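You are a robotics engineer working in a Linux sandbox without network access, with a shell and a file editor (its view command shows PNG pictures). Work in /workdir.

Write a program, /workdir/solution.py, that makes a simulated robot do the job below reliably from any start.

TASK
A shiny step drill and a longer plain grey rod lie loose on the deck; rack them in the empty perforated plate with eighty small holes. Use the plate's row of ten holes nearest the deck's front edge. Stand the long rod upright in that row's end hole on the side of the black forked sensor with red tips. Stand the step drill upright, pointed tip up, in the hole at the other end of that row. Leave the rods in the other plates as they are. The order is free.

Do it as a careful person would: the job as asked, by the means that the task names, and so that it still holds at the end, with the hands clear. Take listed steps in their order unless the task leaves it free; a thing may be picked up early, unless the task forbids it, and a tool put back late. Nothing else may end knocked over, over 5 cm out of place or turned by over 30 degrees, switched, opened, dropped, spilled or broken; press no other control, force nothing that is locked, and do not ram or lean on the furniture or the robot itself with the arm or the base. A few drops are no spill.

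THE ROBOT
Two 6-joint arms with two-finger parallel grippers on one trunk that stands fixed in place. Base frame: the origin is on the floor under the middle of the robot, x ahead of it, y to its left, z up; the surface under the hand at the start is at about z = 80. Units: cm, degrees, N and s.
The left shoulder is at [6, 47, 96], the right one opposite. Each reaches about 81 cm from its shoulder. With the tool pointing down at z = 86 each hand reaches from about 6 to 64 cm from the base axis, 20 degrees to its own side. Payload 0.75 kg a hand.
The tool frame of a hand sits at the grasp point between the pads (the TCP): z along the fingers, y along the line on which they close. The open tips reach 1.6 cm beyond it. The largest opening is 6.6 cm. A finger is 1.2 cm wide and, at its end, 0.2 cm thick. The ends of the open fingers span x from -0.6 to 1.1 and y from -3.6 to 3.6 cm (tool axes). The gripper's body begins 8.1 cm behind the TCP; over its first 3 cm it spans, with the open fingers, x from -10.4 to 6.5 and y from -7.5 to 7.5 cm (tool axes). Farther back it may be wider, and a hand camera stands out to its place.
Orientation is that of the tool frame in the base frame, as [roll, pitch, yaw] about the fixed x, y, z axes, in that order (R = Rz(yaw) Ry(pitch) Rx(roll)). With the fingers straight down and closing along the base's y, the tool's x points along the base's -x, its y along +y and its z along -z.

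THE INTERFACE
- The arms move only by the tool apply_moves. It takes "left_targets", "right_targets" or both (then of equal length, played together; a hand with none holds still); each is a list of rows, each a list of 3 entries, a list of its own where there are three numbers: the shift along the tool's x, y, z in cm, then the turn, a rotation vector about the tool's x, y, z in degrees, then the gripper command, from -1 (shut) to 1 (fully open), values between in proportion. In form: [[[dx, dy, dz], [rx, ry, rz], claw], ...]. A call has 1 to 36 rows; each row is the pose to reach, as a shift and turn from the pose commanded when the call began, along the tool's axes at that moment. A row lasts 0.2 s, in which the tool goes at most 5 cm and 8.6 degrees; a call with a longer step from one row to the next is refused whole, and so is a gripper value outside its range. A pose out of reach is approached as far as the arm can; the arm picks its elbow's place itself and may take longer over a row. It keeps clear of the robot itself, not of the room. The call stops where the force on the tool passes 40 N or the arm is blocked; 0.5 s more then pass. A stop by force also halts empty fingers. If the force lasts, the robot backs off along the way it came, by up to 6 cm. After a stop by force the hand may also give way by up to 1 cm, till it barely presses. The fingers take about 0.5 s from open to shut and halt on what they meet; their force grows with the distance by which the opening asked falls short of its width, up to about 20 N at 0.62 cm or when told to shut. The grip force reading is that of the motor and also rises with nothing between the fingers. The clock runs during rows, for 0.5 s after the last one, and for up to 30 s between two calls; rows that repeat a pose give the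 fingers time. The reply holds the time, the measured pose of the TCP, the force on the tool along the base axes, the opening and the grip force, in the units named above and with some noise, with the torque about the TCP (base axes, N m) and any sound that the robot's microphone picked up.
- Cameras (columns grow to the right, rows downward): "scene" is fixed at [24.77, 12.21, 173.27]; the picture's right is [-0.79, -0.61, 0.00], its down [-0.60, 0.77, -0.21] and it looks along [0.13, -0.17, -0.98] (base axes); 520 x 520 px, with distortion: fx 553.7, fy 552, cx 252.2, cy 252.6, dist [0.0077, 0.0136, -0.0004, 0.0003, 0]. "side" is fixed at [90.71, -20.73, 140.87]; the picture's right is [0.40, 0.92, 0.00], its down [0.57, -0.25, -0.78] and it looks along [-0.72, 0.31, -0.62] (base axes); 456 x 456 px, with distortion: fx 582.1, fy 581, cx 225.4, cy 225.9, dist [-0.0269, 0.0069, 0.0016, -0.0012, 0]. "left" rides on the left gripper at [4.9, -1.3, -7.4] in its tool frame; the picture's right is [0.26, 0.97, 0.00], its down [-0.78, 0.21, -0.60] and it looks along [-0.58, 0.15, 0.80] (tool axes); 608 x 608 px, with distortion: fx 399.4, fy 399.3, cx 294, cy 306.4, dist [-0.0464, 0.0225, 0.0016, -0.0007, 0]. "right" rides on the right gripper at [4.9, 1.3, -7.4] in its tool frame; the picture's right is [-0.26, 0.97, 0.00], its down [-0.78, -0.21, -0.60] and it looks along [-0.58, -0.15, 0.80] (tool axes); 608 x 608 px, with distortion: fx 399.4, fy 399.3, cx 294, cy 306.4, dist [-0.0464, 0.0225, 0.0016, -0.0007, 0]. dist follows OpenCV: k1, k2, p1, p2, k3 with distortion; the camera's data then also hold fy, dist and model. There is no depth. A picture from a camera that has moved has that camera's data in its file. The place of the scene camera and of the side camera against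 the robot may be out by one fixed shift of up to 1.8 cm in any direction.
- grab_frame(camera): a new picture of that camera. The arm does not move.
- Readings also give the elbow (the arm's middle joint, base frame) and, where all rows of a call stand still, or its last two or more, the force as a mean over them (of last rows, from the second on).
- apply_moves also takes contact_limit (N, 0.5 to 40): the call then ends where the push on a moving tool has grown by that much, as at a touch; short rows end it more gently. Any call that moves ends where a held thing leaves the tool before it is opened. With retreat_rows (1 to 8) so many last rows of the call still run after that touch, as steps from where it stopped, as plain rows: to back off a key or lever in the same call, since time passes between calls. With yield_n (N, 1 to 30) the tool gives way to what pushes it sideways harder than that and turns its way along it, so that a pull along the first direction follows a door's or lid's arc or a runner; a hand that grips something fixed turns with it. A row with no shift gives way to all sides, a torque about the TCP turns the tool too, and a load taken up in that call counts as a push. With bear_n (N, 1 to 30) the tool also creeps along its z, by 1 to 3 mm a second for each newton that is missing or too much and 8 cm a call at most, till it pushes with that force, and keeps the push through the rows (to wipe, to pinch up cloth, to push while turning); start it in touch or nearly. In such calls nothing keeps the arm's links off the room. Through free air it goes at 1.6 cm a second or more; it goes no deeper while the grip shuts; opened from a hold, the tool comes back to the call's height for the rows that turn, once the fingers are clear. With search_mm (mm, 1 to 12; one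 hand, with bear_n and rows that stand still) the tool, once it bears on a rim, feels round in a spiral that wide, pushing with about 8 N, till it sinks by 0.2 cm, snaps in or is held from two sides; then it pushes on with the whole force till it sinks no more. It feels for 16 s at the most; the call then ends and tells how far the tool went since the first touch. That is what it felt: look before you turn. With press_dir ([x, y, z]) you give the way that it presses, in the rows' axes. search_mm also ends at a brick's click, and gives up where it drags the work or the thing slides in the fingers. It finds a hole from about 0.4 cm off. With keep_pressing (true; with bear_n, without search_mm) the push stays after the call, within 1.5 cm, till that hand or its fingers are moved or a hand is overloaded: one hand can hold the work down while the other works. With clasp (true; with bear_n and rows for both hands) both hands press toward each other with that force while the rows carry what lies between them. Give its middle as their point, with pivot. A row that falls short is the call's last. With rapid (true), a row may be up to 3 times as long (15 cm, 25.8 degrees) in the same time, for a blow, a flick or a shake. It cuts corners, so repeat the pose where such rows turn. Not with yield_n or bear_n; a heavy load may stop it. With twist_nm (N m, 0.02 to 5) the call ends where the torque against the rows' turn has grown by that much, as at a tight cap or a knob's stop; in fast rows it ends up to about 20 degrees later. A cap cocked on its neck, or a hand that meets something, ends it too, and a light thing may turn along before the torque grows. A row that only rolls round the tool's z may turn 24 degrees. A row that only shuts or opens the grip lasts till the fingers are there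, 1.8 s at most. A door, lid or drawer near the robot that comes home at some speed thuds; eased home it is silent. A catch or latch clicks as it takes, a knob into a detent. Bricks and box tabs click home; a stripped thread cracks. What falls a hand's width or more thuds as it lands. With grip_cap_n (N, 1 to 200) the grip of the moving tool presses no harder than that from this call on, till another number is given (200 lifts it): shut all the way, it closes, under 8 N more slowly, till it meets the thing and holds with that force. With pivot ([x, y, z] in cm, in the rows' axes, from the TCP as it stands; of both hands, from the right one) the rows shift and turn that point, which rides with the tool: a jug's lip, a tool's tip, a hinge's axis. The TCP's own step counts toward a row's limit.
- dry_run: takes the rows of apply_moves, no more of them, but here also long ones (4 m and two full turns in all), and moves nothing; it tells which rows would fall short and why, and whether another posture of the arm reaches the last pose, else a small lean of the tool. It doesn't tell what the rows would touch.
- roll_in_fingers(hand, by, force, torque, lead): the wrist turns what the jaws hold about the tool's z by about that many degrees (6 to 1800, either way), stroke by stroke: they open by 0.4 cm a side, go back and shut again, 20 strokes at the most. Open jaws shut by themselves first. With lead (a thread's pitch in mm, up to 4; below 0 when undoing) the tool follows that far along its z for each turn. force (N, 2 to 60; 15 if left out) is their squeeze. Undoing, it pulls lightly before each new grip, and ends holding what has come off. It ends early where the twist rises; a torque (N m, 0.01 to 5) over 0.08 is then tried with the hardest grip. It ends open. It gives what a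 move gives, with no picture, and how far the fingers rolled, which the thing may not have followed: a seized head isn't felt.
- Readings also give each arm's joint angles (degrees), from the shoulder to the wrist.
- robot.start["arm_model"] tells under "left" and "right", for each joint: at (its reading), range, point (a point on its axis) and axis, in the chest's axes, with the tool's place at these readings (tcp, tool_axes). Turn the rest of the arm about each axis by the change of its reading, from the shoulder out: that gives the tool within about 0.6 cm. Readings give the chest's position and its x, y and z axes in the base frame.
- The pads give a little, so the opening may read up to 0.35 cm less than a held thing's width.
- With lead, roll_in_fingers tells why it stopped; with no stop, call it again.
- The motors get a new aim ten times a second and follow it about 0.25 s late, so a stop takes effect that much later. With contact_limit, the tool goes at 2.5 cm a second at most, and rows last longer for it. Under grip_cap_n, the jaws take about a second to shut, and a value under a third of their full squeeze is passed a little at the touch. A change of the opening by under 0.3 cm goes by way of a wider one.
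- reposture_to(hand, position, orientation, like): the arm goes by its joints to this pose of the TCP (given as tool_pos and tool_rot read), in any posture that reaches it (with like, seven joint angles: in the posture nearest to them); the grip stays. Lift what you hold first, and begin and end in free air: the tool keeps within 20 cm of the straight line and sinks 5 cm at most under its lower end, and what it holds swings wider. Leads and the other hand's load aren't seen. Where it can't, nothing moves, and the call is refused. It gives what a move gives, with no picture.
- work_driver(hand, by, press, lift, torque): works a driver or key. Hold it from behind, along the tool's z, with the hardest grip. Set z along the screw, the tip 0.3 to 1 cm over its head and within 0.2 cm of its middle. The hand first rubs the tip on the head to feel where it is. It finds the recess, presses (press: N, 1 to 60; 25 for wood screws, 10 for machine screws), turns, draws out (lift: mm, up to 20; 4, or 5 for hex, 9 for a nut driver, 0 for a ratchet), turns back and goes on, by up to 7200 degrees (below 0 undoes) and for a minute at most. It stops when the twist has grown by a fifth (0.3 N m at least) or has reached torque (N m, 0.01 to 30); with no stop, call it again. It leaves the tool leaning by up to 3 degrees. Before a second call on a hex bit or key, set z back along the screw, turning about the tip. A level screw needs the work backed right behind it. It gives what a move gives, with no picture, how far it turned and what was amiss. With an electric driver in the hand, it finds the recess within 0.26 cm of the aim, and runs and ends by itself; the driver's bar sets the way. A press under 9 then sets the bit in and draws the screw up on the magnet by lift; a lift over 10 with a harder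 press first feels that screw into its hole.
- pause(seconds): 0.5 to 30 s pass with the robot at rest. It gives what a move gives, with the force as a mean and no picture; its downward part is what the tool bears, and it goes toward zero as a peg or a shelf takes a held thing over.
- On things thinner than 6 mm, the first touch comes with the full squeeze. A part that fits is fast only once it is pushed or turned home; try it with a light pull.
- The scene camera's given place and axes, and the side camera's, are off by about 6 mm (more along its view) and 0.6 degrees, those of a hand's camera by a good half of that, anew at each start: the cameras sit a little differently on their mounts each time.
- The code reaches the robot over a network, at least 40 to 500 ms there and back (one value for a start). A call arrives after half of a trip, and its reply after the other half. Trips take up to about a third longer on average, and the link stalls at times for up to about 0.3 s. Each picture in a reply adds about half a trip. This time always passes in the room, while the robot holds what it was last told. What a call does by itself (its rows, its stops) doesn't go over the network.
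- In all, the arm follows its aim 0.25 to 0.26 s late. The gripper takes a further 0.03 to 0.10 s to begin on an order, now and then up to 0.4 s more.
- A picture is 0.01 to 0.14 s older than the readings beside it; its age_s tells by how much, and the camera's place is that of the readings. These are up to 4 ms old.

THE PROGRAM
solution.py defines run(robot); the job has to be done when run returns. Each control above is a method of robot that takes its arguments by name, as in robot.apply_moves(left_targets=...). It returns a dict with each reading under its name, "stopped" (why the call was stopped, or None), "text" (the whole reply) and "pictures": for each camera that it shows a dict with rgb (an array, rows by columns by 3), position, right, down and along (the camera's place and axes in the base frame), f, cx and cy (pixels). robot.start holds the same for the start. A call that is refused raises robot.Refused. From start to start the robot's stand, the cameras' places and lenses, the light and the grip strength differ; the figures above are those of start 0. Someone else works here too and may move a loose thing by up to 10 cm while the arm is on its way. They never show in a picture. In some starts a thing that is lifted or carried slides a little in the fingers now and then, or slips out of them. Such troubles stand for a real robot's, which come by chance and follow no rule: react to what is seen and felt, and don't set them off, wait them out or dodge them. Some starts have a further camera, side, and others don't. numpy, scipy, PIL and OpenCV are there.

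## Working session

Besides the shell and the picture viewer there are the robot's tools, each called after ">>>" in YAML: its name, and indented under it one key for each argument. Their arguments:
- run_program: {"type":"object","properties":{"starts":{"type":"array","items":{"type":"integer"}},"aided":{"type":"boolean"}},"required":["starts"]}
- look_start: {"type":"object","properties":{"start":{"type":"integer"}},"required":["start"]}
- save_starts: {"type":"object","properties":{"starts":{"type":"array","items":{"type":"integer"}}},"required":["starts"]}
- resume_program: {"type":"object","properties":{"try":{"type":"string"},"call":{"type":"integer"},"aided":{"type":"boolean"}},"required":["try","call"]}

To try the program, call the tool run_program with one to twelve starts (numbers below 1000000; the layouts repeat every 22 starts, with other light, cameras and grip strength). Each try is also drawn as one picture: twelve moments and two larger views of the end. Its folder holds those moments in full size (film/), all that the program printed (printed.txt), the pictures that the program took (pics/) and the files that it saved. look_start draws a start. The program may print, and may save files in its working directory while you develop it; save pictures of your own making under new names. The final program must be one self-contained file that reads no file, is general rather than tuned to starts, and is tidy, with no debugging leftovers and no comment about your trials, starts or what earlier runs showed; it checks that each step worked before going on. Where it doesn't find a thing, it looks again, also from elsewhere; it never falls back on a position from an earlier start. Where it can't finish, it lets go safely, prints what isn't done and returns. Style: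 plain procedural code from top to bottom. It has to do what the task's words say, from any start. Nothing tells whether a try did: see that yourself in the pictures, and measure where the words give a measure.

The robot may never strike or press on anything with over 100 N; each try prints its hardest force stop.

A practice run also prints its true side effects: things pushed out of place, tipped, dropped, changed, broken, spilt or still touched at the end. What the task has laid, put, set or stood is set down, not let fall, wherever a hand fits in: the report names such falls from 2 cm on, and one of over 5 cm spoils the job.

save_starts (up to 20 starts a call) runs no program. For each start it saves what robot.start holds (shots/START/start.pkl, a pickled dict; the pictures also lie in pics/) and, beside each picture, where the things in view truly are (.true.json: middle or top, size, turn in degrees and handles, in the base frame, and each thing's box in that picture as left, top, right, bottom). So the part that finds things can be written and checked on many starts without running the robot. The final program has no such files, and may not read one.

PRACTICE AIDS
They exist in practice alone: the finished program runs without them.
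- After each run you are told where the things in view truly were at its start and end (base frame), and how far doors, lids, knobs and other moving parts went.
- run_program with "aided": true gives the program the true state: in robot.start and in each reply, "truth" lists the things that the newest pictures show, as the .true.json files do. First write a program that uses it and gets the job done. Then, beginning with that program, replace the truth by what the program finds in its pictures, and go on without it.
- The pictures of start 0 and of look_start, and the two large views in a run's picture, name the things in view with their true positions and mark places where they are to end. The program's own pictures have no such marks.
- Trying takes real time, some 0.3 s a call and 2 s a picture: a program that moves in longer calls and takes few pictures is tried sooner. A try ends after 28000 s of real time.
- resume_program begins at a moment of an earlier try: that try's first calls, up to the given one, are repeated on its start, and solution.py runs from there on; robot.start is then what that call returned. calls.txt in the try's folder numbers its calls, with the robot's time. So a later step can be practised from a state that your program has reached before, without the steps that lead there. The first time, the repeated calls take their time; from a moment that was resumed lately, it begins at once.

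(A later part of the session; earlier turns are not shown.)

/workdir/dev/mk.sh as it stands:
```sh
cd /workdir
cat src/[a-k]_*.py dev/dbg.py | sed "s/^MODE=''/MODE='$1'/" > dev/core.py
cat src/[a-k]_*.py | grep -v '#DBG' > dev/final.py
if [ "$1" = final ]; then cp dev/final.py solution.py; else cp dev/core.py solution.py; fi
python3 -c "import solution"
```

```bash
cd /workdir && sh dev/mk.sh final && cmp solution.py dev/final.py && wc -l solution.py; grep -n -i -E "dbg|note\(|pickle|open\(|truth|MODE" solution.py; awk '{ if (length($0) > 125) print FNR": "length($0) }' solution.py; cat > dev/lint.py <<'E'
import ast,re,builtins,symtable
src=open('/workdir/solution.py').read(); t=ast.parse(src)
names=[n.name for n in t.body if isinstance(n,ast.FunctionDef)]+[x.id for n in t.body if isinstance(n,ast.Assign) for x in n.targets if isinstance(x,ast.Name)]
print('unused top-level',[n for n in names if len(re.findall(r'\b'+n+r'\b',src))<2],'twice',{n for n in names if names.count(n)>1})
for f in t.body:
    if isinstance(f,ast.FunctionDef):
        used={n.id for n in ast.walk(f) if isinstance(n,ast.Name) and isinstance(n.ctx,ast.Load)}
        un=[a.arg for a in f.args.args if a.arg not in used]+[n.id for n in ast.walk(f) if isinstance(n,ast.Name) and isinstance(n.ctx,ast.Store) and n.id not in used and n.id!='_']
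        if un: print('unused',f.name,un)
top=symtable.symtable(src,'s','exec'); defined={s.get_name() for s in top.get_symbols() if s.is_assigned() or s.is_imported()}|set(dir(builtins))
def walk(t):
    for s in t.get_symbols():
        if s.is_global() and s.get_name() not in defined: print('undefined',t.get_name(),s.get_name())
    for c in t.get_children(): walk(c)
walk(top); print('lint done')
E
python3 dev/lint.py; sed -n '/^def lying/,/^def in_camera/p;/^def rack(/,$p' solution.py
```

```text
1193 solution.py
108:    values = cv2.remap(image, flat[..., 0], flat[..., 1], cv2.INTER_LINEAR, borderMode=cv2.BORDER_REPLICATE)
247:def read_arm_models(start):
250:        m = start["arm_model"][hand]
512:    model = {"corner": np.array([0, 0, PLATE_Z]), "axes": np.eye(3)}
515:            options = sorted(placements(cam, model, cells, pixels), key=lambda option: -option[0])
517:            likeness = hole_likeness(true_cam, model, GRID)
518:            plate = plate_as_seen(cam, true_cam, model)
1183:    read_arm_models(robot.start)
unused top-level [] twice set()
lint done
def lying(kind, hand, plate):
    set_claw(hand, 6.6)
    return find_bar(kind, look(hand), plate)


def sightings(kind, hand, plate):
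    """Looks down on the deck from one place after another; yields the piece where it lies or its foot where it stands."""
    middle, feet, likenesses = hole_at(plate, (0, 4.5))[1], deck_grid(plate), []
    for seeker, x, aside in product((hand, OTHER[hand]), (31, 38, 24), (9, 20, -2, 31, -13, -24)):
        spot = np.array([x, middle + SIDE[hand] * aside, DECK_Z + 22])
        poses = [picking(spot, heading(-SIDE[seeker] * azimuth), lean) for azimuth, lean in product((0, 25, 50), (30, 42))]
        for _ in range(2):
            if not go_to_any(seeker, poses):
                break
            cam = look(seeker)
            bar = find_bar(kind, cam, plate)
            if bar:
                yield bar, None
                continue
            likenesses.append(standing_likeness(kind, cam, feet))
            foot = agreed_foot(likenesses, feet)
            if foot is not None:
                likenesses.clear()
                yield None, foot
            break


# ---------------------------------------------------------------- picking up and laying down

def touch_deck(hand, z):
    """Down till the fingers touch, at about z; the push that ends it lies above the joints' friction."""
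    for limit in (11, 15):
        nudge(hand, (z - 3.6 - pose(hand)[0][2]) * UP, speed=0.25, contact_limit=limit)
        if pose(hand)[0][2] < z + 0.9:
            break


def grip_lying(kind, hand, plate, bar, toward, lean, offset):
    """Shuts the fingers so far toward one end from the piece's middle; False if nearer looks don't show it there."""
    park(OTHER[hand])
    set_claw(hand, 6.6)
    height, lowest = 11, 4
    for _ in range(9):
        p, R = picking(bar["middle"] + np.clip(offset, -1, 1) * toward, toward, lean)
        travel(hand, p + max(height, 2 - headroom(plate, p, R)) * UP, R)
        seen = lying(kind, hand, plate)
        if seen is None and height < 11:
            height, lowest = 11, min(lowest + 2.5, 11)
            continue
        if seen is None or (kind == "drill" and seen["to_foot"] @ bar["to_foot"] < 0):
            return False
        along = seen["to_foot"] * np.sign(seen["to_foot"] @ toward)
        moved = np.linalg.norm(seen["middle"] - bar["middle"]) + 8 * np.linalg.norm(along - toward)
        bar, toward = seen, along
        if height == lowest and moved < 2:
            break
        if moved > 4 and not can_pick(hand, plate, bar["middle"] + offset * toward, toward, lean):
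            return False
        height = 11 if moved > 6 else lowest
    else:
        return False
    p, R = picking(bar["middle"] + offset * toward, toward, lean)
    set_claw(hand, 3.6)
    if not travel(hand, p + 2.0 * UP, R, 1.2):
        nudge(hand, 9 * UP)
        return False
    touch_deck(hand, p[2])
    set_claw(hand, 0)
    return True


def lift(hand):
    if not holding(hand):
        set_claw(hand, 3.6)
    nudge(hand, 11 * UP, speed=1.2)


def let_go(hand):
    set_claw(hand, 3.0)
    nudge(hand, 12 * UP)
    set_claw(hand, 6.6)


def resting_place(plate, hand):
    """A place on the deck in front of this hand's hole."""
    return (end_hole(plate, hand) - 24.5 * plate["axes"][0]) * [1, 1, 0] + (DECK_Z + RADIUS) * UP


def lay_down(hand, point, toward, lean):
    """Lays what the hand holds on the deck and lifts the open fingers."""
    p, R = picking(point, toward, lean)
    for height, speed in ((12, 2.5), (4, 1.2)):
        if holding(hand):
            travel(hand, p + height * UP, R, speed)
    if holding(hand):
        touch_deck(hand, p[2])
    let_go(hand)


def lay_better(kind, hand, plate, bar):
    """Moves a piece that lies awkwardly to where this hand can take it; tells whether it was tried."""
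    place = resting_place(plate, hand)
    for mover, lean, sign, angle in product((hand, OTHER[hand]), (18, 30, 6, 42), (1, -1), (10, -10, 30, -30)):
        ahead = heading(SIDE[hand] * angle)
        if (can_pick(hand, plate, place, ahead, PICK_LEAN)
                and can_pick(mover, plate, bar["middle"], sign * bar["to_foot"], lean)
                and can_pick(mover, plate, place, (sign if kind == "drill" else 1) * ahead, lean)):
            if not grip_lying(kind, mover, plate, bar, sign * bar["to_foot"], lean, 0):
                return False
            lift(mover)
            if holding(mover):
                lay_down(mover, place, (sign if kind == "drill" else 1) * ahead, lean)
            return True
    return draw_clear(kind, plate, bar)


def draw_clear(kind, plate, bar):
    """Takes a piece by whichever end is free and draws it toward the deck's middle line; tells whether it was tried."""
    reach = LENGTH[kind] / 2 - 1.3
    for part, mover, lean, sign in product((0.5, -0.5, 1, -1), OTHER, (18, 30, 6, 42), (1, -1)):
        toward = sign * bar["to_foot"]
        if can_pick(mover, plate, bar["middle"] + part * reach * toward, toward, lean):
            if not grip_lying(kind, mover, plate, bar, toward, lean, part * reach):
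                return False
            if holding(mover):
                way = (resting_place(plate, mover) - bar["middle"]) @ plate["axes"][0]
                nudge(mover, np.clip(way, -8, 8) * plate["axes"][0] + 0.5 * UP, speed=0.5)
                touch_deck(mover, pose(mover)[0][2])
            let_go(mover)
            return True
    return False


def pick_lying(kind, hand, plate, bar):
    """Takes up a lying piece foot ahead, or else moves it to a better place; tells whether either was tried."""
    offset = LENGTH[kind] / 2 - FOOT_TO_GRIP[kind]
    ends = [bar["to_foot"]] if kind == "drill" else sorted([bar["to_foot"], -bar["to_foot"]], key=lambda v: -v[0])
    ends = [v for v in ends if can_pick(hand, plate, bar["middle"] + offset * v, v, PICK_LEAN)]
    if not ends:
        return lay_better(kind, hand, plate, bar)
    if not grip_lying(kind, hand, plate, bar, ends[0], PICK_LEAN, offset):
        return False
    lift(hand)
    return True


def clearest(kind, cam, grips, axis, ground):
    """The best measure of a piece in one picture, starting from each of these guesses of where it is gripped."""
    rods = [measure_rod({"kind": kind}, [cam], grip - FOOT_TO_GRIP[kind] * axis, axis, grip, ground) for grip in grips]
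    return max(rods, key=lambda rod: rod["clear"] + 0.2 * rod["ends seen"])


def pick_standing(kind, hand, plate, foot):
    """Takes up a piece that stands on the deck the way it is held over its hole; tells whether it was tried."""
    grip, axis = foot + FOOT_TO_GRIP[kind] * UP, UP
    for azimuth in -SIDE[hand] * np.array([55, 75, 35, 95, 15, 115]):
        ahead = heading(azimuth)
        way = [racking(grip - back * ahead, azimuth, rise) for back, rise in ((9, 17), (9, 2), (0, 0), (0, 11))]
        if all(easy(hand, p, R, 30, 14) and headroom(plate, p, R) > 1.5 for p, R in way):
            break
    else:
        return False
    go_to_any(hand, way)
    for back, rise, doubt in ((9, 2, 7), (5.5, 1, 2), (2, 0, 1)):
        travel(hand, *racking(grip - back * ahead, azimuth, rise), 1.2)
        guesses = [grip + 0.8 * (beyond * ahead + aside * np.cross(UP, ahead))
                   for beyond in doubt * np.array([0, -0.35, 0.35, -0.7, 0.7]) for aside in range(-doubt, doubt + 1)]
        rod = clearest(kind, look(hand), guesses, axis, DECK_Z - 3)
        grip, axis = rod["foot"] + FOOT_TO_GRIP[kind] * rod["axis"], rod["axis"]
        if rod["clear"] < 0.7 or headroom(plate, *racking(grip, azimuth, 0)) < 0:
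            nudge(hand, 15 * UP - 3 * ahead)
            return False
    nudge(hand, racking(grip + 0.3 * ahead, azimuth, 0)[0] - pose(hand)[0], speed=0.5)
    set_claw(hand, 0)
    lift(hand)
    return True


def measure_hold(kind, hand):
    """How the piece sits in the fingers, or None if it sits badly for racking."""
    cam, (p, R) = look(hand), pose(hand)
    grips = [p + R @ (GRIP_POINT + [0, aside, 0]) for aside in (0, -0.5, 0.5)]
    rod = clearest(kind, cam, grips, R @ leaning(0, 90 - PICK_LEAN).T @ UP, DECK_Z)
    if rod["clear"] > 0.35 and rod["ends seen"] and 3.9 < rod["free"] < 6.1:
        return dict(in_camera(cam, rod), kind=kind)
    return None


def in_camera(cam, rod):
def rack(kind, hand, plate):
    """Racks one piece in the end hole on this hand's side; returns what went wrong, or None."""
    azimuth, watch = stations(hand, plate)
    if watch is None:
        return "its hole is out of reach"
    for _ in range(15):
        for bar, foot in sightings(kind, hand, plate):
            tried = pick_lying(kind, hand, plate, bar) if bar else pick_standing(kind, hand, plate, foot)
            if tried:
                break
        else:
            return "it is not seen anywhere that a hand can take it"
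        hold = holding(hand) and measure_hold(kind, hand)
        if hold and stand_in_hole(hand, plate, azimuth, watch, hold):
            return None
        put_back(hand, plate)
    return "every try to take it up and stand it in its hole failed"


def put_back(hand, plate):
    if holding(hand):
        lay_down(hand, resting_place(plate, hand), heading(10 * SIDE[hand]), PICK_LEAN)


def run(robot):
    S.update(robot=robot, now=robot.start)
    read_arm_models(robot.start)
    plate, side = find_plate()
    if side is None:
        print("Nothing is racked: the", "sensor" if plate else "empty plate", "was not found.")
        return
    look_closer(plate)
    for kind, hand in (("drill", OTHER[side]), ("rod", side)):
        trouble = rack(kind, hand, plate)
        print(f"The {kind} is not racked: {trouble}." if trouble else f"The {kind} stands in its hole.")
    for hand in OTHER:
        park(hand)
```

```bash
cd /workdir && cp solution.py /tmp/sol_before.py && sh dev/mk.sh final && cmp solution.py /tmp/sol_before.py && python3 dev/lint.py; wc -l solution.py; ls runs | tail -5
```

```text
unused top-level [] twice set()
lint done
1193 solution.py
034_start6
034_start7
035_start5335
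036_start7
037_start7
```

>>> run_program:
  starts: [3000,3001,3002,3003,3004,3005,3006,3007,3008,3009,3010,3011]

```text
start 3000: the program ran to its end; ended at 182 s after 127 calls; force stops 0; side effects: none; picture: runs/038_start3000/film.png
truly, at the start (base frame, cm): long carbide rod middle [30.6, 5.0, 80.5], turned -90.0 degrees; plate D row 1 hole 1 top [56.2, 3.2, 86.5], turned -89.0 degrees; step drill middle [32.4, -13.0, 80.5], turned -90.0 degrees; plate D row 1 hole 10 top [56.4, -12.2, 86.5], turned -89.0 degrees; green start button middle [48.6, -43.5, 85.0], slid to -0.0 (shut 0.0, open 0.4); black stop button middle [48.6, -48.5, 85.0], slid to -0.0 (shut 0.0, open 0.4); eighty-hole perforated plate middle [62.4, -4.4, 87.6], turned -89.0 degrees; jaws drawer middle [40.2, 18.5, 68.7], slid to 0.0 (shut 0.0, open 42.0); blue count clear button middle [48.6, -53.5, 85.0], slid to -0.0 (shut 0.0, open 0.4)
truly, at the end (base frame, cm): long carbide rod middle [56.1, 3.3, 92.4], turned 70.0 degrees; plate D row 1 hole 1 top [56.2, 3.2, 86.5], turned -89.0 degrees; step drill middle [56.4, -12.2, 90.6], turned 67.0 degrees; plate D row 1 hole 10 top [56.4, -12.2, 86.5], turned -89.0 degrees; green start button middle [48.6, -43.5, 85.0], slid to -0.0 (shut 0.0, open 0.4); black stop button middle [48.6, -48.5, 85.0], slid to -0.0 (shut 0.0, open 0.4); blue count clear button middle [48.6, -53.5, 85.0], slid to -0.0 (shut 0.0, open 0.4); cell light switch middle [48.1, -60.6, 85.2], turned to 90.0 degrees (shut 0.0, open 90.0); jaws drawer middle [40.2, 18.5, 68.7], slid to 0.0 (shut 0.0, open 42.0)
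truly, parts that move: green start button slides from 0 (shut) to 4 (open) mm: -0 at the start, -0 to -0 on the way, -0 at the end; black stop button slides from 0 (shut) to 4 (open) mm: -0 at the start, -0 to -0 on the way, -0 at the end; jaws drawer slides from 0 (shut) to 420 (open) mm: 0 at the start, 0 to 0 on the way, 0 at the end; blue count clear button slides from 0 (shut) to 4 (open) mm: -0 at the start, -0 to -0 on the way, -0 at the end; console emergency stop slides from 0 (shut) to 8 (open) mm: 0 at the start, 0 to 0 on the way, 0 at the end; cell light switch turns from 0 (shut) to 90 (open) degrees: 90 at the start, 90 to 90 on the way, 90 at the end
The drill stands in its hole.
The rod stands in its hole.

start 3001: the program ran to its end; ended at 201 s after 148 calls; force stops 0; side effects: none; picture: runs/038_start3001/film.png
truly, at the start (base frame, cm): long carbide rod middle [30.6, 10.0, 80.5], turned -90.0 degrees; plate D row 1 hole 1 top [56.2, 8.3, 86.5], turned -89.0 degrees; step drill middle [32.4, -8.0, 80.5], turned -90.0 degrees; plate D row 1 hole 10 top [56.4, -7.2, 86.5], turned -89.0 degrees; eighty-hole perforated plate middle [62.4, 0.6, 87.6], turned -89.0 degrees; green start button middle [48.6, -38.5, 85.0], slid to -0.0 (shut 0.0, open 0.4); black stop button middle [48.6, -43.5, 85.0], slid to -0.0 (shut 0.0, open 0.4); jaws drawer middle [40.2, 23.5, 68.7], slid to 0.0 (shut 0.0, open 42.0); blue count clear button middle [48.6, -48.5, 85.0], slid to -0.0 (shut 0.0, open 0.4)
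truly, at the end (base frame, cm): long carbide rod middle [56.1, 8.2, 92.4], turned 38.0 degrees; plate D row 1 hole 1 top [56.2, 8.3, 86.5], turned -89.0 degrees; step drill middle [56.4, -7.2, 90.6], turned 99.0 degrees; plate D row 1 hole 10 top [56.4, -7.2, 86.5], turned -89.0 degrees; green start button middle [48.6, -38.5, 85.0], slid to -0.0 (shut 0.0, open 0.4); black stop button middle [48.6, -43.5, 85.0], slid to -0.0 (shut 0.0, open 0.4); blue count clear button middle [48.6, -48.5, 85.0], slid to -0.0 (shut 0.0, open 0.4); console emergency stop middle [46.9, -60.0, 93.5], slid to 0.0 (shut 0.0, open 0.8); cell light switch middle [48.2, -55.6, 85.2], turned to 90.0 degrees (shut 0.0, open 90.0); jaws drawer middle [40.2, 23.5, 68.7], slid to 0.0 (shut 0.0, open 42.0); main switch middle [48.2, -63.1, 85.2], turned to 90.0 degrees (shut 0.0, open 90.0)
truly, parts that move: green start button slides from 0 (shut) to 4 (open) mm: -0 at the start, -0 to -0 on the way, -0 at the end; black stop button slides from 0 (shut) to 4 (open) mm: -0 at the start, -0 to -0 on the way, -0 at the end; jaws drawer slides from 0 (shut) to 420 (open) mm: 0 at the start, 0 to 0 on the way, 0 at the end; blue count clear button slides from 0 (shut) to 4 (open) mm: -0 at the start, -0 to -0 on the way, -0 at the end; console emergency stop slides from 0 (shut) to 8 (open) mm: 0 at the start, 0 to 0 on the way, 0 at the end; cell light switch turns from 0 (shut) to 90 (open) degrees: 90 at the start, 90 to 90 on the way, 90 at the end; main switch turns from 0 (shut) to 90 (open) degrees: 90 at the start, 90 to 90 on the way, 90 at the end
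The drill stands in its hole.
The piece slipped out of the left hand.
The piece slipped out of the left hand.
The rod stands in its hole.

start 3002: the program ran to its end; ended at 208 s after 152 calls; force stops 0; side effects: none; picture: runs/038_start3002/film.png
truly, at the start (base frame, cm): long carbide rod middle [30.6, 0.0, 80.5], turned -90.0 degrees; plate D row 1 hole 1 top [56.2, -1.8, 86.5], turned -89.0 degrees; step drill middle [32.4, -18.0, 80.5], turned -90.0 degrees; plate D row 1 hole 10 top [56.4, -17.2, 86.5], turned -89.0 degrees; eighty-hole perforated plate middle [62.4, -9.4, 87.6], turned -89.0 degrees; jaws drawer middle [40.2, 13.5, 68.7], slid to 0.0 (shut 0.0, open 42.0)
truly, at the end (base frame, cm): long carbide rod middle [56.1, -1.7, 92.4], turned 61.0 degrees; plate D row 1 hole 1 top [56.2, -1.7, 86.5], turned -89.0 degrees; step drill middle [56.3, -17.2, 90.6], turned 71.0 degrees; plate D row 1 hole 10 top [56.3, -17.2, 86.5], turned -89.0 degrees; black stop button middle [48.6, -53.5, 85.0], slid to -0.0 (shut 0.0, open 0.4); blue count clear button middle [48.6, -58.5, 85.0], slid to -0.0 (shut 0.0, open 0.4)
truly, parts that move: jaws drawer slides from 0 (shut) to 420 (open) mm: 0 at the start, 0 to 0 on the way, 0 at the end; blue count clear button slides from 0 (shut) to 4 (open) mm: -0 at the start, -0 to -0 on the way, -0 at the end; console emergency stop slides from 0 (shut) to 8 (open) mm: 0 at the start, 0 to 0 on the way, 0 at the end; narrow cupboard door turns from 0 (shut) to 100 (open) degrees: 0 at the start, 0 to 0 on the way, 0 at the end; black stop button slides from 0 (shut) to 4 (open) mm: -0 at the start, -0 to -0 on the way, -0 at the end
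The drill stands in its hole.
The rod stands in its hole.

start 3003: the program ran to its end; ended at 188 s after 134 calls; force stops 0; side effects: none; picture: runs/038_start3003/film.png
truly, at the start (base frame, cm): long carbide rod middle [30.6, 5.0, 80.5], turned -90.0 degrees; plate D row 1 hole 1 top [56.2, 3.3, 86.5], turned -89.0 degrees; step drill middle [32.4, -13.0, 80.5], turned -90.0 degrees; plate D row 1 hole 10 top [56.4, -12.2, 86.5], turned -89.0 degrees; jaws drawer middle [40.2, 18.5, 68.7], slid to 0.0 (shut 0.0, open 42.0); eighty-hole perforated plate middle [62.4, -4.4, 87.6], turned -89.0 degrees
truly, at the end (base frame, cm): long carbide rod middle [56.2, 3.3, 92.4], turned 81.0 degrees; plate D row 1 hole 1 top [56.2, 3.3, 86.5], turned -89.0 degrees; step drill middle [56.4, -12.2, 90.6], turned 75.0 degrees; plate D row 1 hole 10 top [56.4, -12.2, 86.5], turned -89.0 degrees; green start button middle [48.6, -43.5, 85.0], slid to -0.0 (shut 0.0, open 0.4); black stop button middle [48.6, -48.5, 85.0], slid to -0.0 (shut 0.0, open 0.4); blue count clear button middle [48.6, -53.5, 85.0], slid to -0.0 (shut 0.0, open 0.4); console emergency stop middle [46.9, -65.0, 93.5], slid to 0.0 (shut 0.0, open 0.8); cell light switch middle [48.2, -60.6, 85.2], turned to 90.0 degrees (shut 0.0, open 90.0); jaws drawer middle [40.2, 18.5, 68.7], slid to 0.0 (shut 0.0, open 42.0)
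truly, parts that move: jaws drawer slides from 0 (shut) to 420 (open) mm: 0 at the start, 0 to 0 on the way, 0 at the end; green start button slides from 0 (shut) to 4 (open) mm: -0 at the start, -0 to -0 on the way, -0 at the end; black stop button slides from 0 (shut) to 4 (open) mm: -0 at the start, -0 to -0 on the way, -0 at the end; blue count clear button slides from 0 (shut) to 4 (open) mm: -0 at the start, -0 to -0 on the way, -0 at the end; console emergency stop slides from 0 (shut) to 8 (open) mm: 0 at the start, 0 to 0 on the way, 0 at the end; cell light switch turns from 0 (shut) to 90 (open) degrees: 90 at the start, 90 to 90 on the way, 90 at the end; narrow cupboard door turns from 0 (shut) to 100 (open) degrees: 0 at the start, 0 to 0 on the way, 0 at the end
The drill stands in its hole.
The rod stands in its hole.

start 3004: the program ran to its end; ended at 225 s after 133 calls; force stops 0; side effects: none; picture: runs/038_start3004/film.png
truly, at the start (base frame, cm): long carbide rod middle [30.6, 10.0, 80.5], turned -90.0 degrees; plate D row 1 hole 1 top [56.2, 8.3, 86.5], turned -89.0 degrees; step drill middle [32.4, -8.0, 80.5], turned -90.0 degrees; plate D row 1 hole 10 top [56.4, -7.2, 86.5], turned -89.0 degrees; eighty-hole perforated plate middle [62.4, 0.6, 87.6], turned -89.0 degrees
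truly, at the end (base frame, cm): long carbide rod middle [56.2, 8.2, 92.4], turned 77.0 degrees; plate D row 1 hole 1 top [56.2, 8.3, 86.5], turned -89.0 degrees; step drill middle [56.4, -7.2, 90.6], turned 51.0 degrees; plate D row 1 hole 10 top [56.4, -7.2, 86.5], turned -89.0 degrees; green start button middle [48.6, -38.5, 85.0], slid to -0.0 (shut 0.0, open 0.4); cell light switch middle [48.2, -55.6, 85.2], turned to 90.0 degrees (shut 0.0, open 90.0)
truly, parts that move: green start button slides from 0 (shut) to 4 (open) mm: -0 at the start, -0 to -0 on the way, -0 at the end; console emergency stop slides from 0 (shut) to 8 (open) mm: 0 at the start, 0 to 0 on the way, 0 at the end; cell light switch turns from 0 (shut) to 90 (open) degrees: 90 at the start, 90 to 90 on the way, 90 at the end; main switch turns from 0 (shut) to 90 (open) degrees: 90 at the start, 90 to 90 on the way, 90 at the end; jaws drawer slides from 0 (shut) to 420 (open) mm: 0 at the start, 0 to 0 on the way, 0 at the end
The drill stands in its hole.
The rod stands in its hole.

start 3005: the program ran to its end; ended at 306 s after 186 calls; force stops 0; side effects: none; picture: runs/038_start3005/film.png
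truly, at the start (base frame, cm): long carbide rod middle [30.6, 0.0, 80.5], turned -90.0 degrees; plate D row 1 hole 1 top [56.2, -1.8, 86.5], turned -89.0 degrees; step drill middle [32.4, -18.0, 80.5], turned -90.0 degrees; plate D row 1 hole 10 top [56.4, -17.2, 86.5], turned -89.0 degrees; eighty-hole perforated plate middle [62.4, -9.4, 87.6], turned -89.0 degrees; jaws drawer middle [40.2, 13.5, 68.7], slid to 0.0 (shut 0.0, open 42.0)
truly, at the end (base frame, cm): long carbide rod middle [56.1, -1.7, 92.4], turned 76.0 degrees; plate D row 1 hole 1 top [56.2, -1.8, 86.5], turned -89.0 degrees; step drill middle [56.3, -17.2, 90.6], turned 178.0 degrees; plate D row 1 hole 10 top [56.4, -17.2, 86.5], turned -89.0 degrees; blue count clear button middle [48.6, -58.5, 85.0], slid to -0.0 (shut 0.0, open 0.4)
truly, parts that move: jaws drawer slides from 0 (shut) to 420 (open) mm: 0 at the start, 0 to 0 on the way, 0 at the end; cell light switch turns from 0 (shut) to 90 (open) degrees: 90 at the start, 90 to 90 on the way, 90 at the end; green start button slides from 0 (shut) to 4 (open) mm: -0 at the start, -0 to -0 on the way, -0 at the end; black stop button slides from 0 (shut) to 4 (open) mm: -0 at the start, -0 to -0 on the way, -0 at the end; blue count clear button slides from 0 (shut) to 4 (open) mm: -0 at the start, -0 to -0 on the way, -0 at the end; console emergency stop slides from 0 (shut) to 8 (open) mm: 0 at the start, 0 to 0 on the way, 0 at the end
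The drill stands in its hole.
The rod stands in its hole.

start 3006: the program ran to its end; ended at 214 s after 144 calls; force stops 0; side effects: none; picture: runs/038_start3006/film.png
truly, at the start (base frame, cm): long carbide rod middle [30.6, 5.0, 80.5], turned -90.0 degrees; plate D row 1 hole 1 top [56.2, 3.3, 86.5], turned -89.0 degrees; step drill middle [32.4, -13.0, 80.5], turned -90.0 degrees; plate D row 1 hole 10 top [56.4, -12.2, 86.5], turned -89.0 degrees; eighty-hole perforated plate middle [62.4, -4.4, 87.6], turned -89.0 degrees; jaws drawer middle [40.2, 18.5, 68.7], slid to 0.0 (shut 0.0, open 42.0); black stop button middle [48.6, -48.5, 85.0], slid to -0.0 (shut 0.0, open 0.4)
truly, at the end (base frame, cm): long carbide rod middle [56.1, 3.3, 92.4], turned -6.0 degrees; plate D row 1 hole 1 top [56.1, 3.3, 86.5], turned -90.0 degrees; step drill middle [56.2, -12.2, 90.6], turned 56.0 degrees; plate D row 1 hole 10 top [56.3, -12.2, 86.5], turned -90.0 degrees; black stop button middle [48.6, -48.5, 85.0], slid to -0.0 (shut 0.0, open 0.4); console emergency stop middle [46.9, -65.0, 93.5], slid to 0.0 (shut 0.0, open 0.8); cell light switch middle [48.2, -60.6, 85.2], turned to 90.0 degrees (shut 0.0, open 90.0); jaws drawer middle [40.2, 18.5, 68.7], slid to 0.0 (shut 0.0, open 42.0)
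truly, parts that move: jaws drawer slides from 0 (shut) to 420 (open) mm: 0 at the start, 0 to 0 on the way, 0 at the end; black stop button slides from 0 (shut) to 4 (open) mm: -0 at the start, -0 to -0 on the way, -0 at the end; console emergency stop slides from 0 (shut) to 8 (open) mm: 0 at the start, 0 to 0 on the way, 0 at the end; cell light switch turns from 0 (shut) to 90 (open) degrees: 90 at the start, 90 to 90 on the way, 90 at the end
The drill stands in its hole.
The rod stands in its hole.

start 3007: the program ran to its end; ended at 232 s after 125 calls; force stops 0; side effects: none; picture: runs/038_start3007/film.png
truly, at the start (base frame, cm): long carbide rod middle [30.6, 10.0, 80.5], turned -90.0 degrees; plate D row 1 hole 1 top [56.2, 8.2, 86.5], turned -89.0 degrees; step drill middle [32.4, -8.0, 80.5], turned -90.0 degrees; plate D row 1 hole 10 top [56.4, -7.2, 86.5], turned -89.0 degrees; jaws drawer middle [40.2, 23.5, 68.7], slid to 0.0 (shut 0.0, open 42.0); green start button middle [48.6, -38.5, 85.0], slid to -0.0 (shut 0.0, open 0.4); eighty-hole perforated plate middle [62.4, 0.6, 87.6], turned -89.0 degrees; black stop button middle [48.6, -43.5, 85.0], slid to -0.0 (shut 0.0, open 0.4); blue count clear button middle [48.6, -48.5, 85.0], slid to -0.0 (shut 0.0, open 0.4)
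truly, at the end (base frame, cm): long carbide rod middle [56.2, 8.3, 92.4], turned 82.0 degrees; plate D row 1 hole 1 top [56.2, 8.3, 86.5], turned -89.0 degrees; step drill middle [56.4, -7.2, 90.6], turned 69.0 degrees; plate D row 1 hole 10 top [56.4, -7.2, 86.5], turned -89.0 degrees; green start button middle [48.6, -38.5, 85.0], slid to -0.0 (shut 0.0, open 0.4); black stop button middle [48.6, -43.5, 85.0], slid to -0.0 (shut 0.0, open 0.4); blue count clear button middle [48.6, -48.5, 85.0], slid to -0.0 (shut 0.0, open 0.4); cell light switch middle [48.1, -55.6, 85.2], turned to 90.0 degrees (shut 0.0, open 90.0); jaws drawer middle [40.2, 23.5, 68.7], slid to 0.0 (shut 0.0, open 42.0); main switch middle [48.1, -63.1, 85.2], turned to 90.0 degrees (shut 0.0, open 90.0)
truly, parts that move: jaws drawer slides from 0 (shut) to 420 (open) mm: 0 at the start, 0 to 0 on the way, 0 at the end; green start button slides from 0 (shut) to 4 (open) mm: -0 at the start, -0 to -0 on the way, -0 at the end; black stop button slides from 0 (shut) to 4 (open) mm: -0 at the start, -0 to -0 on the way, -0 at the end; blue count clear button slides from 0 (shut) to 4 (open) mm: -0 at the start, -0 to -0 on the way, -0 at the end; cell light switch turns from 0 (shut) to 90 (open) degrees: 90 at the start, 90 to 90 on the way, 90 at the end; main switch turns from 0 (shut) to 90 (open) degrees: 90 at the start, 90 to 90 on the way, 90 at the end; console emergency stop slides from 0 (shut) to 8 (open) mm: 0 at the start, 0 to 0 on the way, 0 at the end; collets drawer slides from 0 (shut) to 420 (open) mm: 0 at the start, 0 to 0 on the way, 0 at the end
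The drill stands in its hole.
The rod stands in its hole.

start 3008: the program ran to its end; ended at 294 s after 172 calls; force stops 0; side effects: none; picture: runs/038_start3008/film.png
truly, at the start (base frame, cm): long carbide rod middle [30.6, 0.0, 80.5], turned -90.0 degrees; plate D row 1 hole 1 top [56.2, -1.7, 86.5], turned -89.0 degrees; step drill middle [32.4, -18.0, 80.5], turned -90.0 degrees; plate D row 1 hole 10 top [56.4, -17.2, 86.5], turned -89.0 degrees; jaws drawer middle [40.2, 13.5, 68.7], slid to 0.0 (shut 0.0, open 42.0); eighty-hole perforated plate middle [62.4, -9.4, 87.6], turned -89.0 degrees
truly, at the end (base frame, cm): long carbide rod middle [56.1, -1.7, 92.4], turned 69.0 degrees; plate D row 1 hole 1 top [56.2, -1.7, 86.5], turned -89.0 degrees; step drill middle [56.3, -17.2, 90.6], turned -62.0 degrees; plate D row 1 hole 10 top [56.4, -17.2, 86.5], turned -89.0 degrees; green start button middle [48.6, -48.5, 85.0], slid to -0.0 (shut 0.0, open 0.4); black stop button middle [48.6, -53.5, 85.0], slid to -0.0 (shut 0.0, open 0.4); blue count clear button middle [48.6, -58.5, 85.0], slid to -0.0 (shut 0.0, open 0.4)
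truly, parts that move: jaws drawer slides from 0 (shut) to 420 (open) mm: 0 at the start, 0 to 0 on the way, 0 at the end; green start button slides from 0 (shut) to 4 (open) mm: -0 at the start, -0 to -0 on the way, -0 at the end; console emergency stop slides from 0 (shut) to 8 (open) mm: 0 at the start, 0 to 0 on the way, 0 at the end; narrow cupboard door turns from 0 (shut) to 100 (open) degrees: 0 at the start, 0 to 0 on the way, 0 at the end; collets drawer slides from 0 (shut) to 420 (open) mm: 0 at the start, 0 to 0 on the way, 0 at the end; blanks drawer slides from 0 (shut) to 420 (open) mm: 0 at the start, 0 to 0 on the way, 0 at the end; black stop button slides from 0 (shut) to 4 (open) mm: -0 at the start, -0 to -0 on the way, -0 at the end; blue count clear button slides from 0 (shut) to 4 (open) mm: -0 at the start, -0 to -0 on the way, -0 at the end
The drill stands in its hole.
The rod stands in its hole.

start 3009: the program ran to its end; ended at 264 s after 157 calls; force stops 0; side effects: none; picture: runs/038_start3009/film.png
truly, at the start (base frame, cm): long carbide rod middle [30.6, 5.0, 80.5], turned -90.0 degrees; plate D row 1 hole 1 top [56.2, 3.3, 86.5], turned -89.0 degrees; step drill middle [32.4, -13.0, 80.5], turned -90.0 degrees; plate D row 1 hole 10 top [56.4, -12.2, 86.5], turned -89.0 degrees; eighty-hole perforated plate middle [62.4, -4.4, 87.6], turned -89.0 degrees
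truly, at the end (base frame, cm): long carbide rod middle [56.2, 3.3, 92.4], turned 81.0 degrees; plate D row 1 hole 1 top [56.2, 3.3, 86.5], turned -89.0 degrees; step drill middle [56.4, -12.2, 90.6], turned 66.0 degrees; plate D row 1 hole 10 top [56.4, -12.2, 86.5], turned -89.0 degrees; blue count clear button middle [48.6, -53.5, 85.0], slid to -0.0 (shut 0.0, open 0.4); cell light switch middle [48.2, -60.6, 85.2], turned to 90.0 degrees (shut 0.0, open 90.0)
truly, parts that move: green start button slides from 0 (shut) to 4 (open) mm: -0 at the start, -0 to -0 on the way, -0 at the end; black stop button slides from 0 (shut) to 4 (open) mm: -0 at the start, -0 to -0 on the way, -0 at the end; blue count clear button slides from 0 (shut) to 4 (open) mm: -0 at the start, -0 to -0 on the way, -0 at the end; console emergency stop slides from 0 (shut) to 8 (open) mm: 0 at the start, 0 to 0 on the way, 0 at the end; cell light switch turns from 0 (shut) to 90 (open) degrees: 90 at the start, 90 to 90 on the way, 90 at the end; jaws drawer slides from 0 (shut) to 420 (open) mm: 0 at the start, 0 to 0 on the way, 0 at the end
The drill stands in its hole.
The rod stands in its hole.

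start 3010: the program ran to its end; ended at 178 s after 131 calls; force stops 0; side effects: none; picture: runs/038_start3010/film.png
truly, at the start (base frame, cm): long carbide rod middle [30.6, 10.0, 80.5], turned -90.0 degrees; plate D row 1 hole 1 top [56.2, 8.3, 86.5], turned -89.0 degrees; step drill middle [32.4, -8.0, 80.5], turned -90.0 degrees; plate D row 1 hole 10 top [56.4, -7.2, 86.5], turned -89.0 degrees; green start button middle [48.6, -38.5, 85.0], slid to -0.0 (shut 0.0, open 0.4); eighty-hole perforated plate middle [62.4, 0.6, 87.6], turned -89.0 degrees; black stop button middle [48.6, -43.5, 85.0], slid to -0.0 (shut 0.0, open 0.4); jaws drawer middle [40.2, 23.5, 68.7], slid to 0.0 (shut 0.0, open 42.0); blue count clear button middle [48.6, -48.5, 85.0], slid to -0.0 (shut 0.0, open 0.4)
truly, at the end (base frame, cm): long carbide rod middle [56.1, 8.3, 92.4], turned 68.0 degrees; plate D row 1 hole 1 top [56.2, 8.3, 86.5], turned -89.0 degrees; step drill middle [56.4, -7.2, 90.6], turned 69.0 degrees; plate D row 1 hole 10 top [56.4, -7.2, 86.5], turned -89.0 degrees; green start button middle [48.6, -38.5, 85.0], slid to -0.0 (shut 0.0, open 0.4); black stop button middle [48.6, -43.5, 85.0], slid to -0.0 (shut 0.0, open 0.4); blue count clear button middle [48.6, -48.5, 85.0], slid to -0.0 (shut 0.0, open 0.4); cell light switch middle [48.2, -55.6, 85.2], turned to 90.0 degrees (shut 0.0, open 90.0); jaws drawer middle [40.2, 23.5, 68.7], slid to 0.0 (shut 0.0, open 42.0)
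truly, parts that move: green start button slides from 0 (shut) to 4 (open) mm: -0 at the start, -0 to -0 on the way, -0 at the end; black stop button slides from 0 (shut) to 4 (open) mm: -0 at the start, -0 to -0 on the way, -0 at the end; jaws drawer slides from 0 (shut) to 420 (open) mm: 0 at the start, 0 to 0 on the way, 0 at the end; blue count clear button slides from 0 (shut) to 4 (open) mm: -0 at the start, -0 to -0 on the way, -0 at the end; console emergency stop slides from 0 (shut) to 8 (open) mm: 0 at the start, 0 to 0 on the way, 0 at the end; cell light switch turns from 0 (shut) to 90 (open) degrees: 90 at the start, 90 to 90 on the way, 90 at the end; main switch turns from 0 (shut) to 90 (open) degrees: 90 at the start, 90 to 90 on the way, 90 at the end; collets drawer slides from 0 (shut) to 420 (open) mm: 0 at the start, 0 to 0 on the way, 0 at the end
The drill stands in its hole.
The rod stands in its hole.

start 3011: the program ran to its end; ended at 213 s after 123 calls; force stops 0; side effects: none; picture: runs/038_start3011/film.png
truly, at the start (base frame, cm): long carbide rod middle [30.6, 0.0, 80.5], turned -90.0 degrees; plate D row 1 hole 1 top [56.2, -1.8, 86.5], turned -89.0 degrees; step drill middle [32.4, -18.0, 80.5], turned -90.0 degrees; plate D row 1 hole 10 top [56.4, -17.2, 86.5], turned -89.0 degrees; eighty-hole perforated plate middle [62.4, -9.4, 87.6], turned -89.0 degrees; jaws drawer middle [40.2, 13.5, 68.7], slid to 0.0 (shut 0.0, open 42.0)
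truly, at the end (base frame, cm): long carbide rod middle [56.2, -1.7, 92.4], turned 74.0 degrees; plate D row 1 hole 1 top [56.2, -1.8, 86.5], turned -89.0 degrees; step drill middle [56.3, -17.2, 90.6], turned 68.0 degrees; plate D row 1 hole 10 top [56.4, -17.2, 86.5], turned -89.0 degrees; black stop button middle [48.6, -53.5, 85.0], slid to -0.0 (shut 0.0, open 0.4); blue count clear button middle [48.6, -58.5, 85.0], slid to -0.0 (shut 0.0, open 0.4)
truly, parts that move: jaws drawer slides from 0 (shut) to 420 (open) mm: 0 at the start, 0 to 0 on the way, 0 at the end; black stop button slides from 0 (shut) to 4 (open) mm: -0 at the start, -0 to -0 on the way, -0 at the end; blue count clear button slides from 0 (shut) to 4 (open) mm: -0 at the start, -0 to -0 on the way, -0 at the end; cell light switch turns from 0 (shut) to 90 (open) degrees: 90 at the start, 90 to 90 on the way, 90 at the end; console emergency stop slides from 0 (shut) to 8 (open) mm: 0 at the start, 0 to 0 on the way, 0 at the end
The drill stands in its hole.
The rod stands in its hole.
```

```bash
cd /workdir && cat dev/ends.py && python3 dev/ends.py 038 && ls -la pics/ends_038.png; for d in runs/038_*; do echo $d $(grep -c slipped $d/printed.txt) $(cmp $d/solution.py solution.py && echo same); done; cat runs/038_start3001/printed.txt; ls runs/038_start3001
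```

```text
import sys,glob,json,os,re
import numpy as np, cv2
sys.path.insert(0,'/workdir')
import solution as s
run=sys.argv[1]; tiles=[]
for d in sorted(glob.glob(f'runs/{run}_start*')):
    n=int(d.split('start')[1]); k=n%22
    y0=-5 if k==21 else [0,-10,-5][k%3]
    pics=[]
    for f in sorted(glob.glob(d+'/pics/*.json')):
        i,name=os.path.basename(f)[:-5].split('_')
        if name in('left','right') and int(i)>0: pics.append((int(i),name,f,json.load(open(f))))
    pair=[j for j in range(len(pics)-1) if pics[j][1]=='right' and pics[j+1][1]=='left' and pics[j+1][0]==pics[j][0]+1 and pics[j][3]['position'][0]>38]
    j=pair[-1]
    row=[]
    for (i,name,f,m),c in ((pics[j+1],(56.4,-7.2+y0,92)),(pics[-1],(56.2,8.3+y0,93.5))):
        m=dict(m,rgb=cv2.imread(f[:-5]+'.png')[...,::-1]); cam=s.camera_of(m)
        u,v=s.project(cam,np.array([c]))[0]
        im=cv2.getRectSubPix(np.ascontiguousarray(cam['rgb'][...,::-1]),(190,300),(float(u),float(v)))
        row.append(im)
    t=np.hstack(row); cv2.putText(t,str(n),(4,16),0,0.55,(0,255,255),2); tiles.append(t)
    low=[(p[0],p[1]) for p in pics if p[3]['position'][2]<97.5 and p[3]['along'][2]<-0.8]
    print(n,y0,'close looks before a grip:',low)
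while len(tiles)%4: tiles.append(0*tiles[0])
cv2.imwrite(f'pics/ends_{run}.png',np.vstack([np.hstack(tiles[i:i+4]) for i in range(0,len(tiles),4)]))
3000 -5 close looks before a grip: [(17, 'right'), (92, 'left')]
3001 0 close looks before a grip: [(15, 'right'), (80, 'left'), (97, 'left'), (114, 'left')]
3002 -10 close looks before a grip: [(18, 'right'), (102, 'left')]
3003 -5 close looks before a grip: [(18, 'right'), (95, 'left')]
3004 0 close looks before a grip: [(17, 'right'), (29, 'right'), (105, 'left')]
3005 -10 close looks before a grip: [(18, 'right'), (31, 'right'), (123, 'left')]
3006 -5 close looks before a grip: [(17, 'right'), (99, 'left'), (108, 'left')]
3007 0 close looks before a grip: [(17, 'right'), (94, 'left')]
3008 -10 close looks before a grip: [(17, 'right'), (30, 'right'), (109, 'left')]
3009 -5 close looks before a grip: [(17, 'right'), (122, 'left')]
3010 0 close looks before a grip: [(15, 'right'), (93, 'left')]
3011 -10 close looks before a grip: [(17, 'right'), (94, 'left')]
-rw-r--r-- 1 agent agent 2046115 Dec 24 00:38 pics/ends_038.png
runs/038_start3000 0 same
runs/038_start3001 2 same
runs/038_start3002 0 same
runs/038_start3003 0 same
runs/038_start3004 0 same
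runs/038_start3005 0 same
runs/038_start3006 0 same
runs/038_start3007 0 same
runs/038_start3008 0 same
runs/038_start3009 0 same
runs/038_start3010 0 same
runs/038_start3011 0 same
The drill stands in its hole.
The piece slipped out of the left hand.
The piece slipped out of the left hand.
The rod stands in its hole.
calls.txt
film
film.png
pics
printed.txt
solution.py
```

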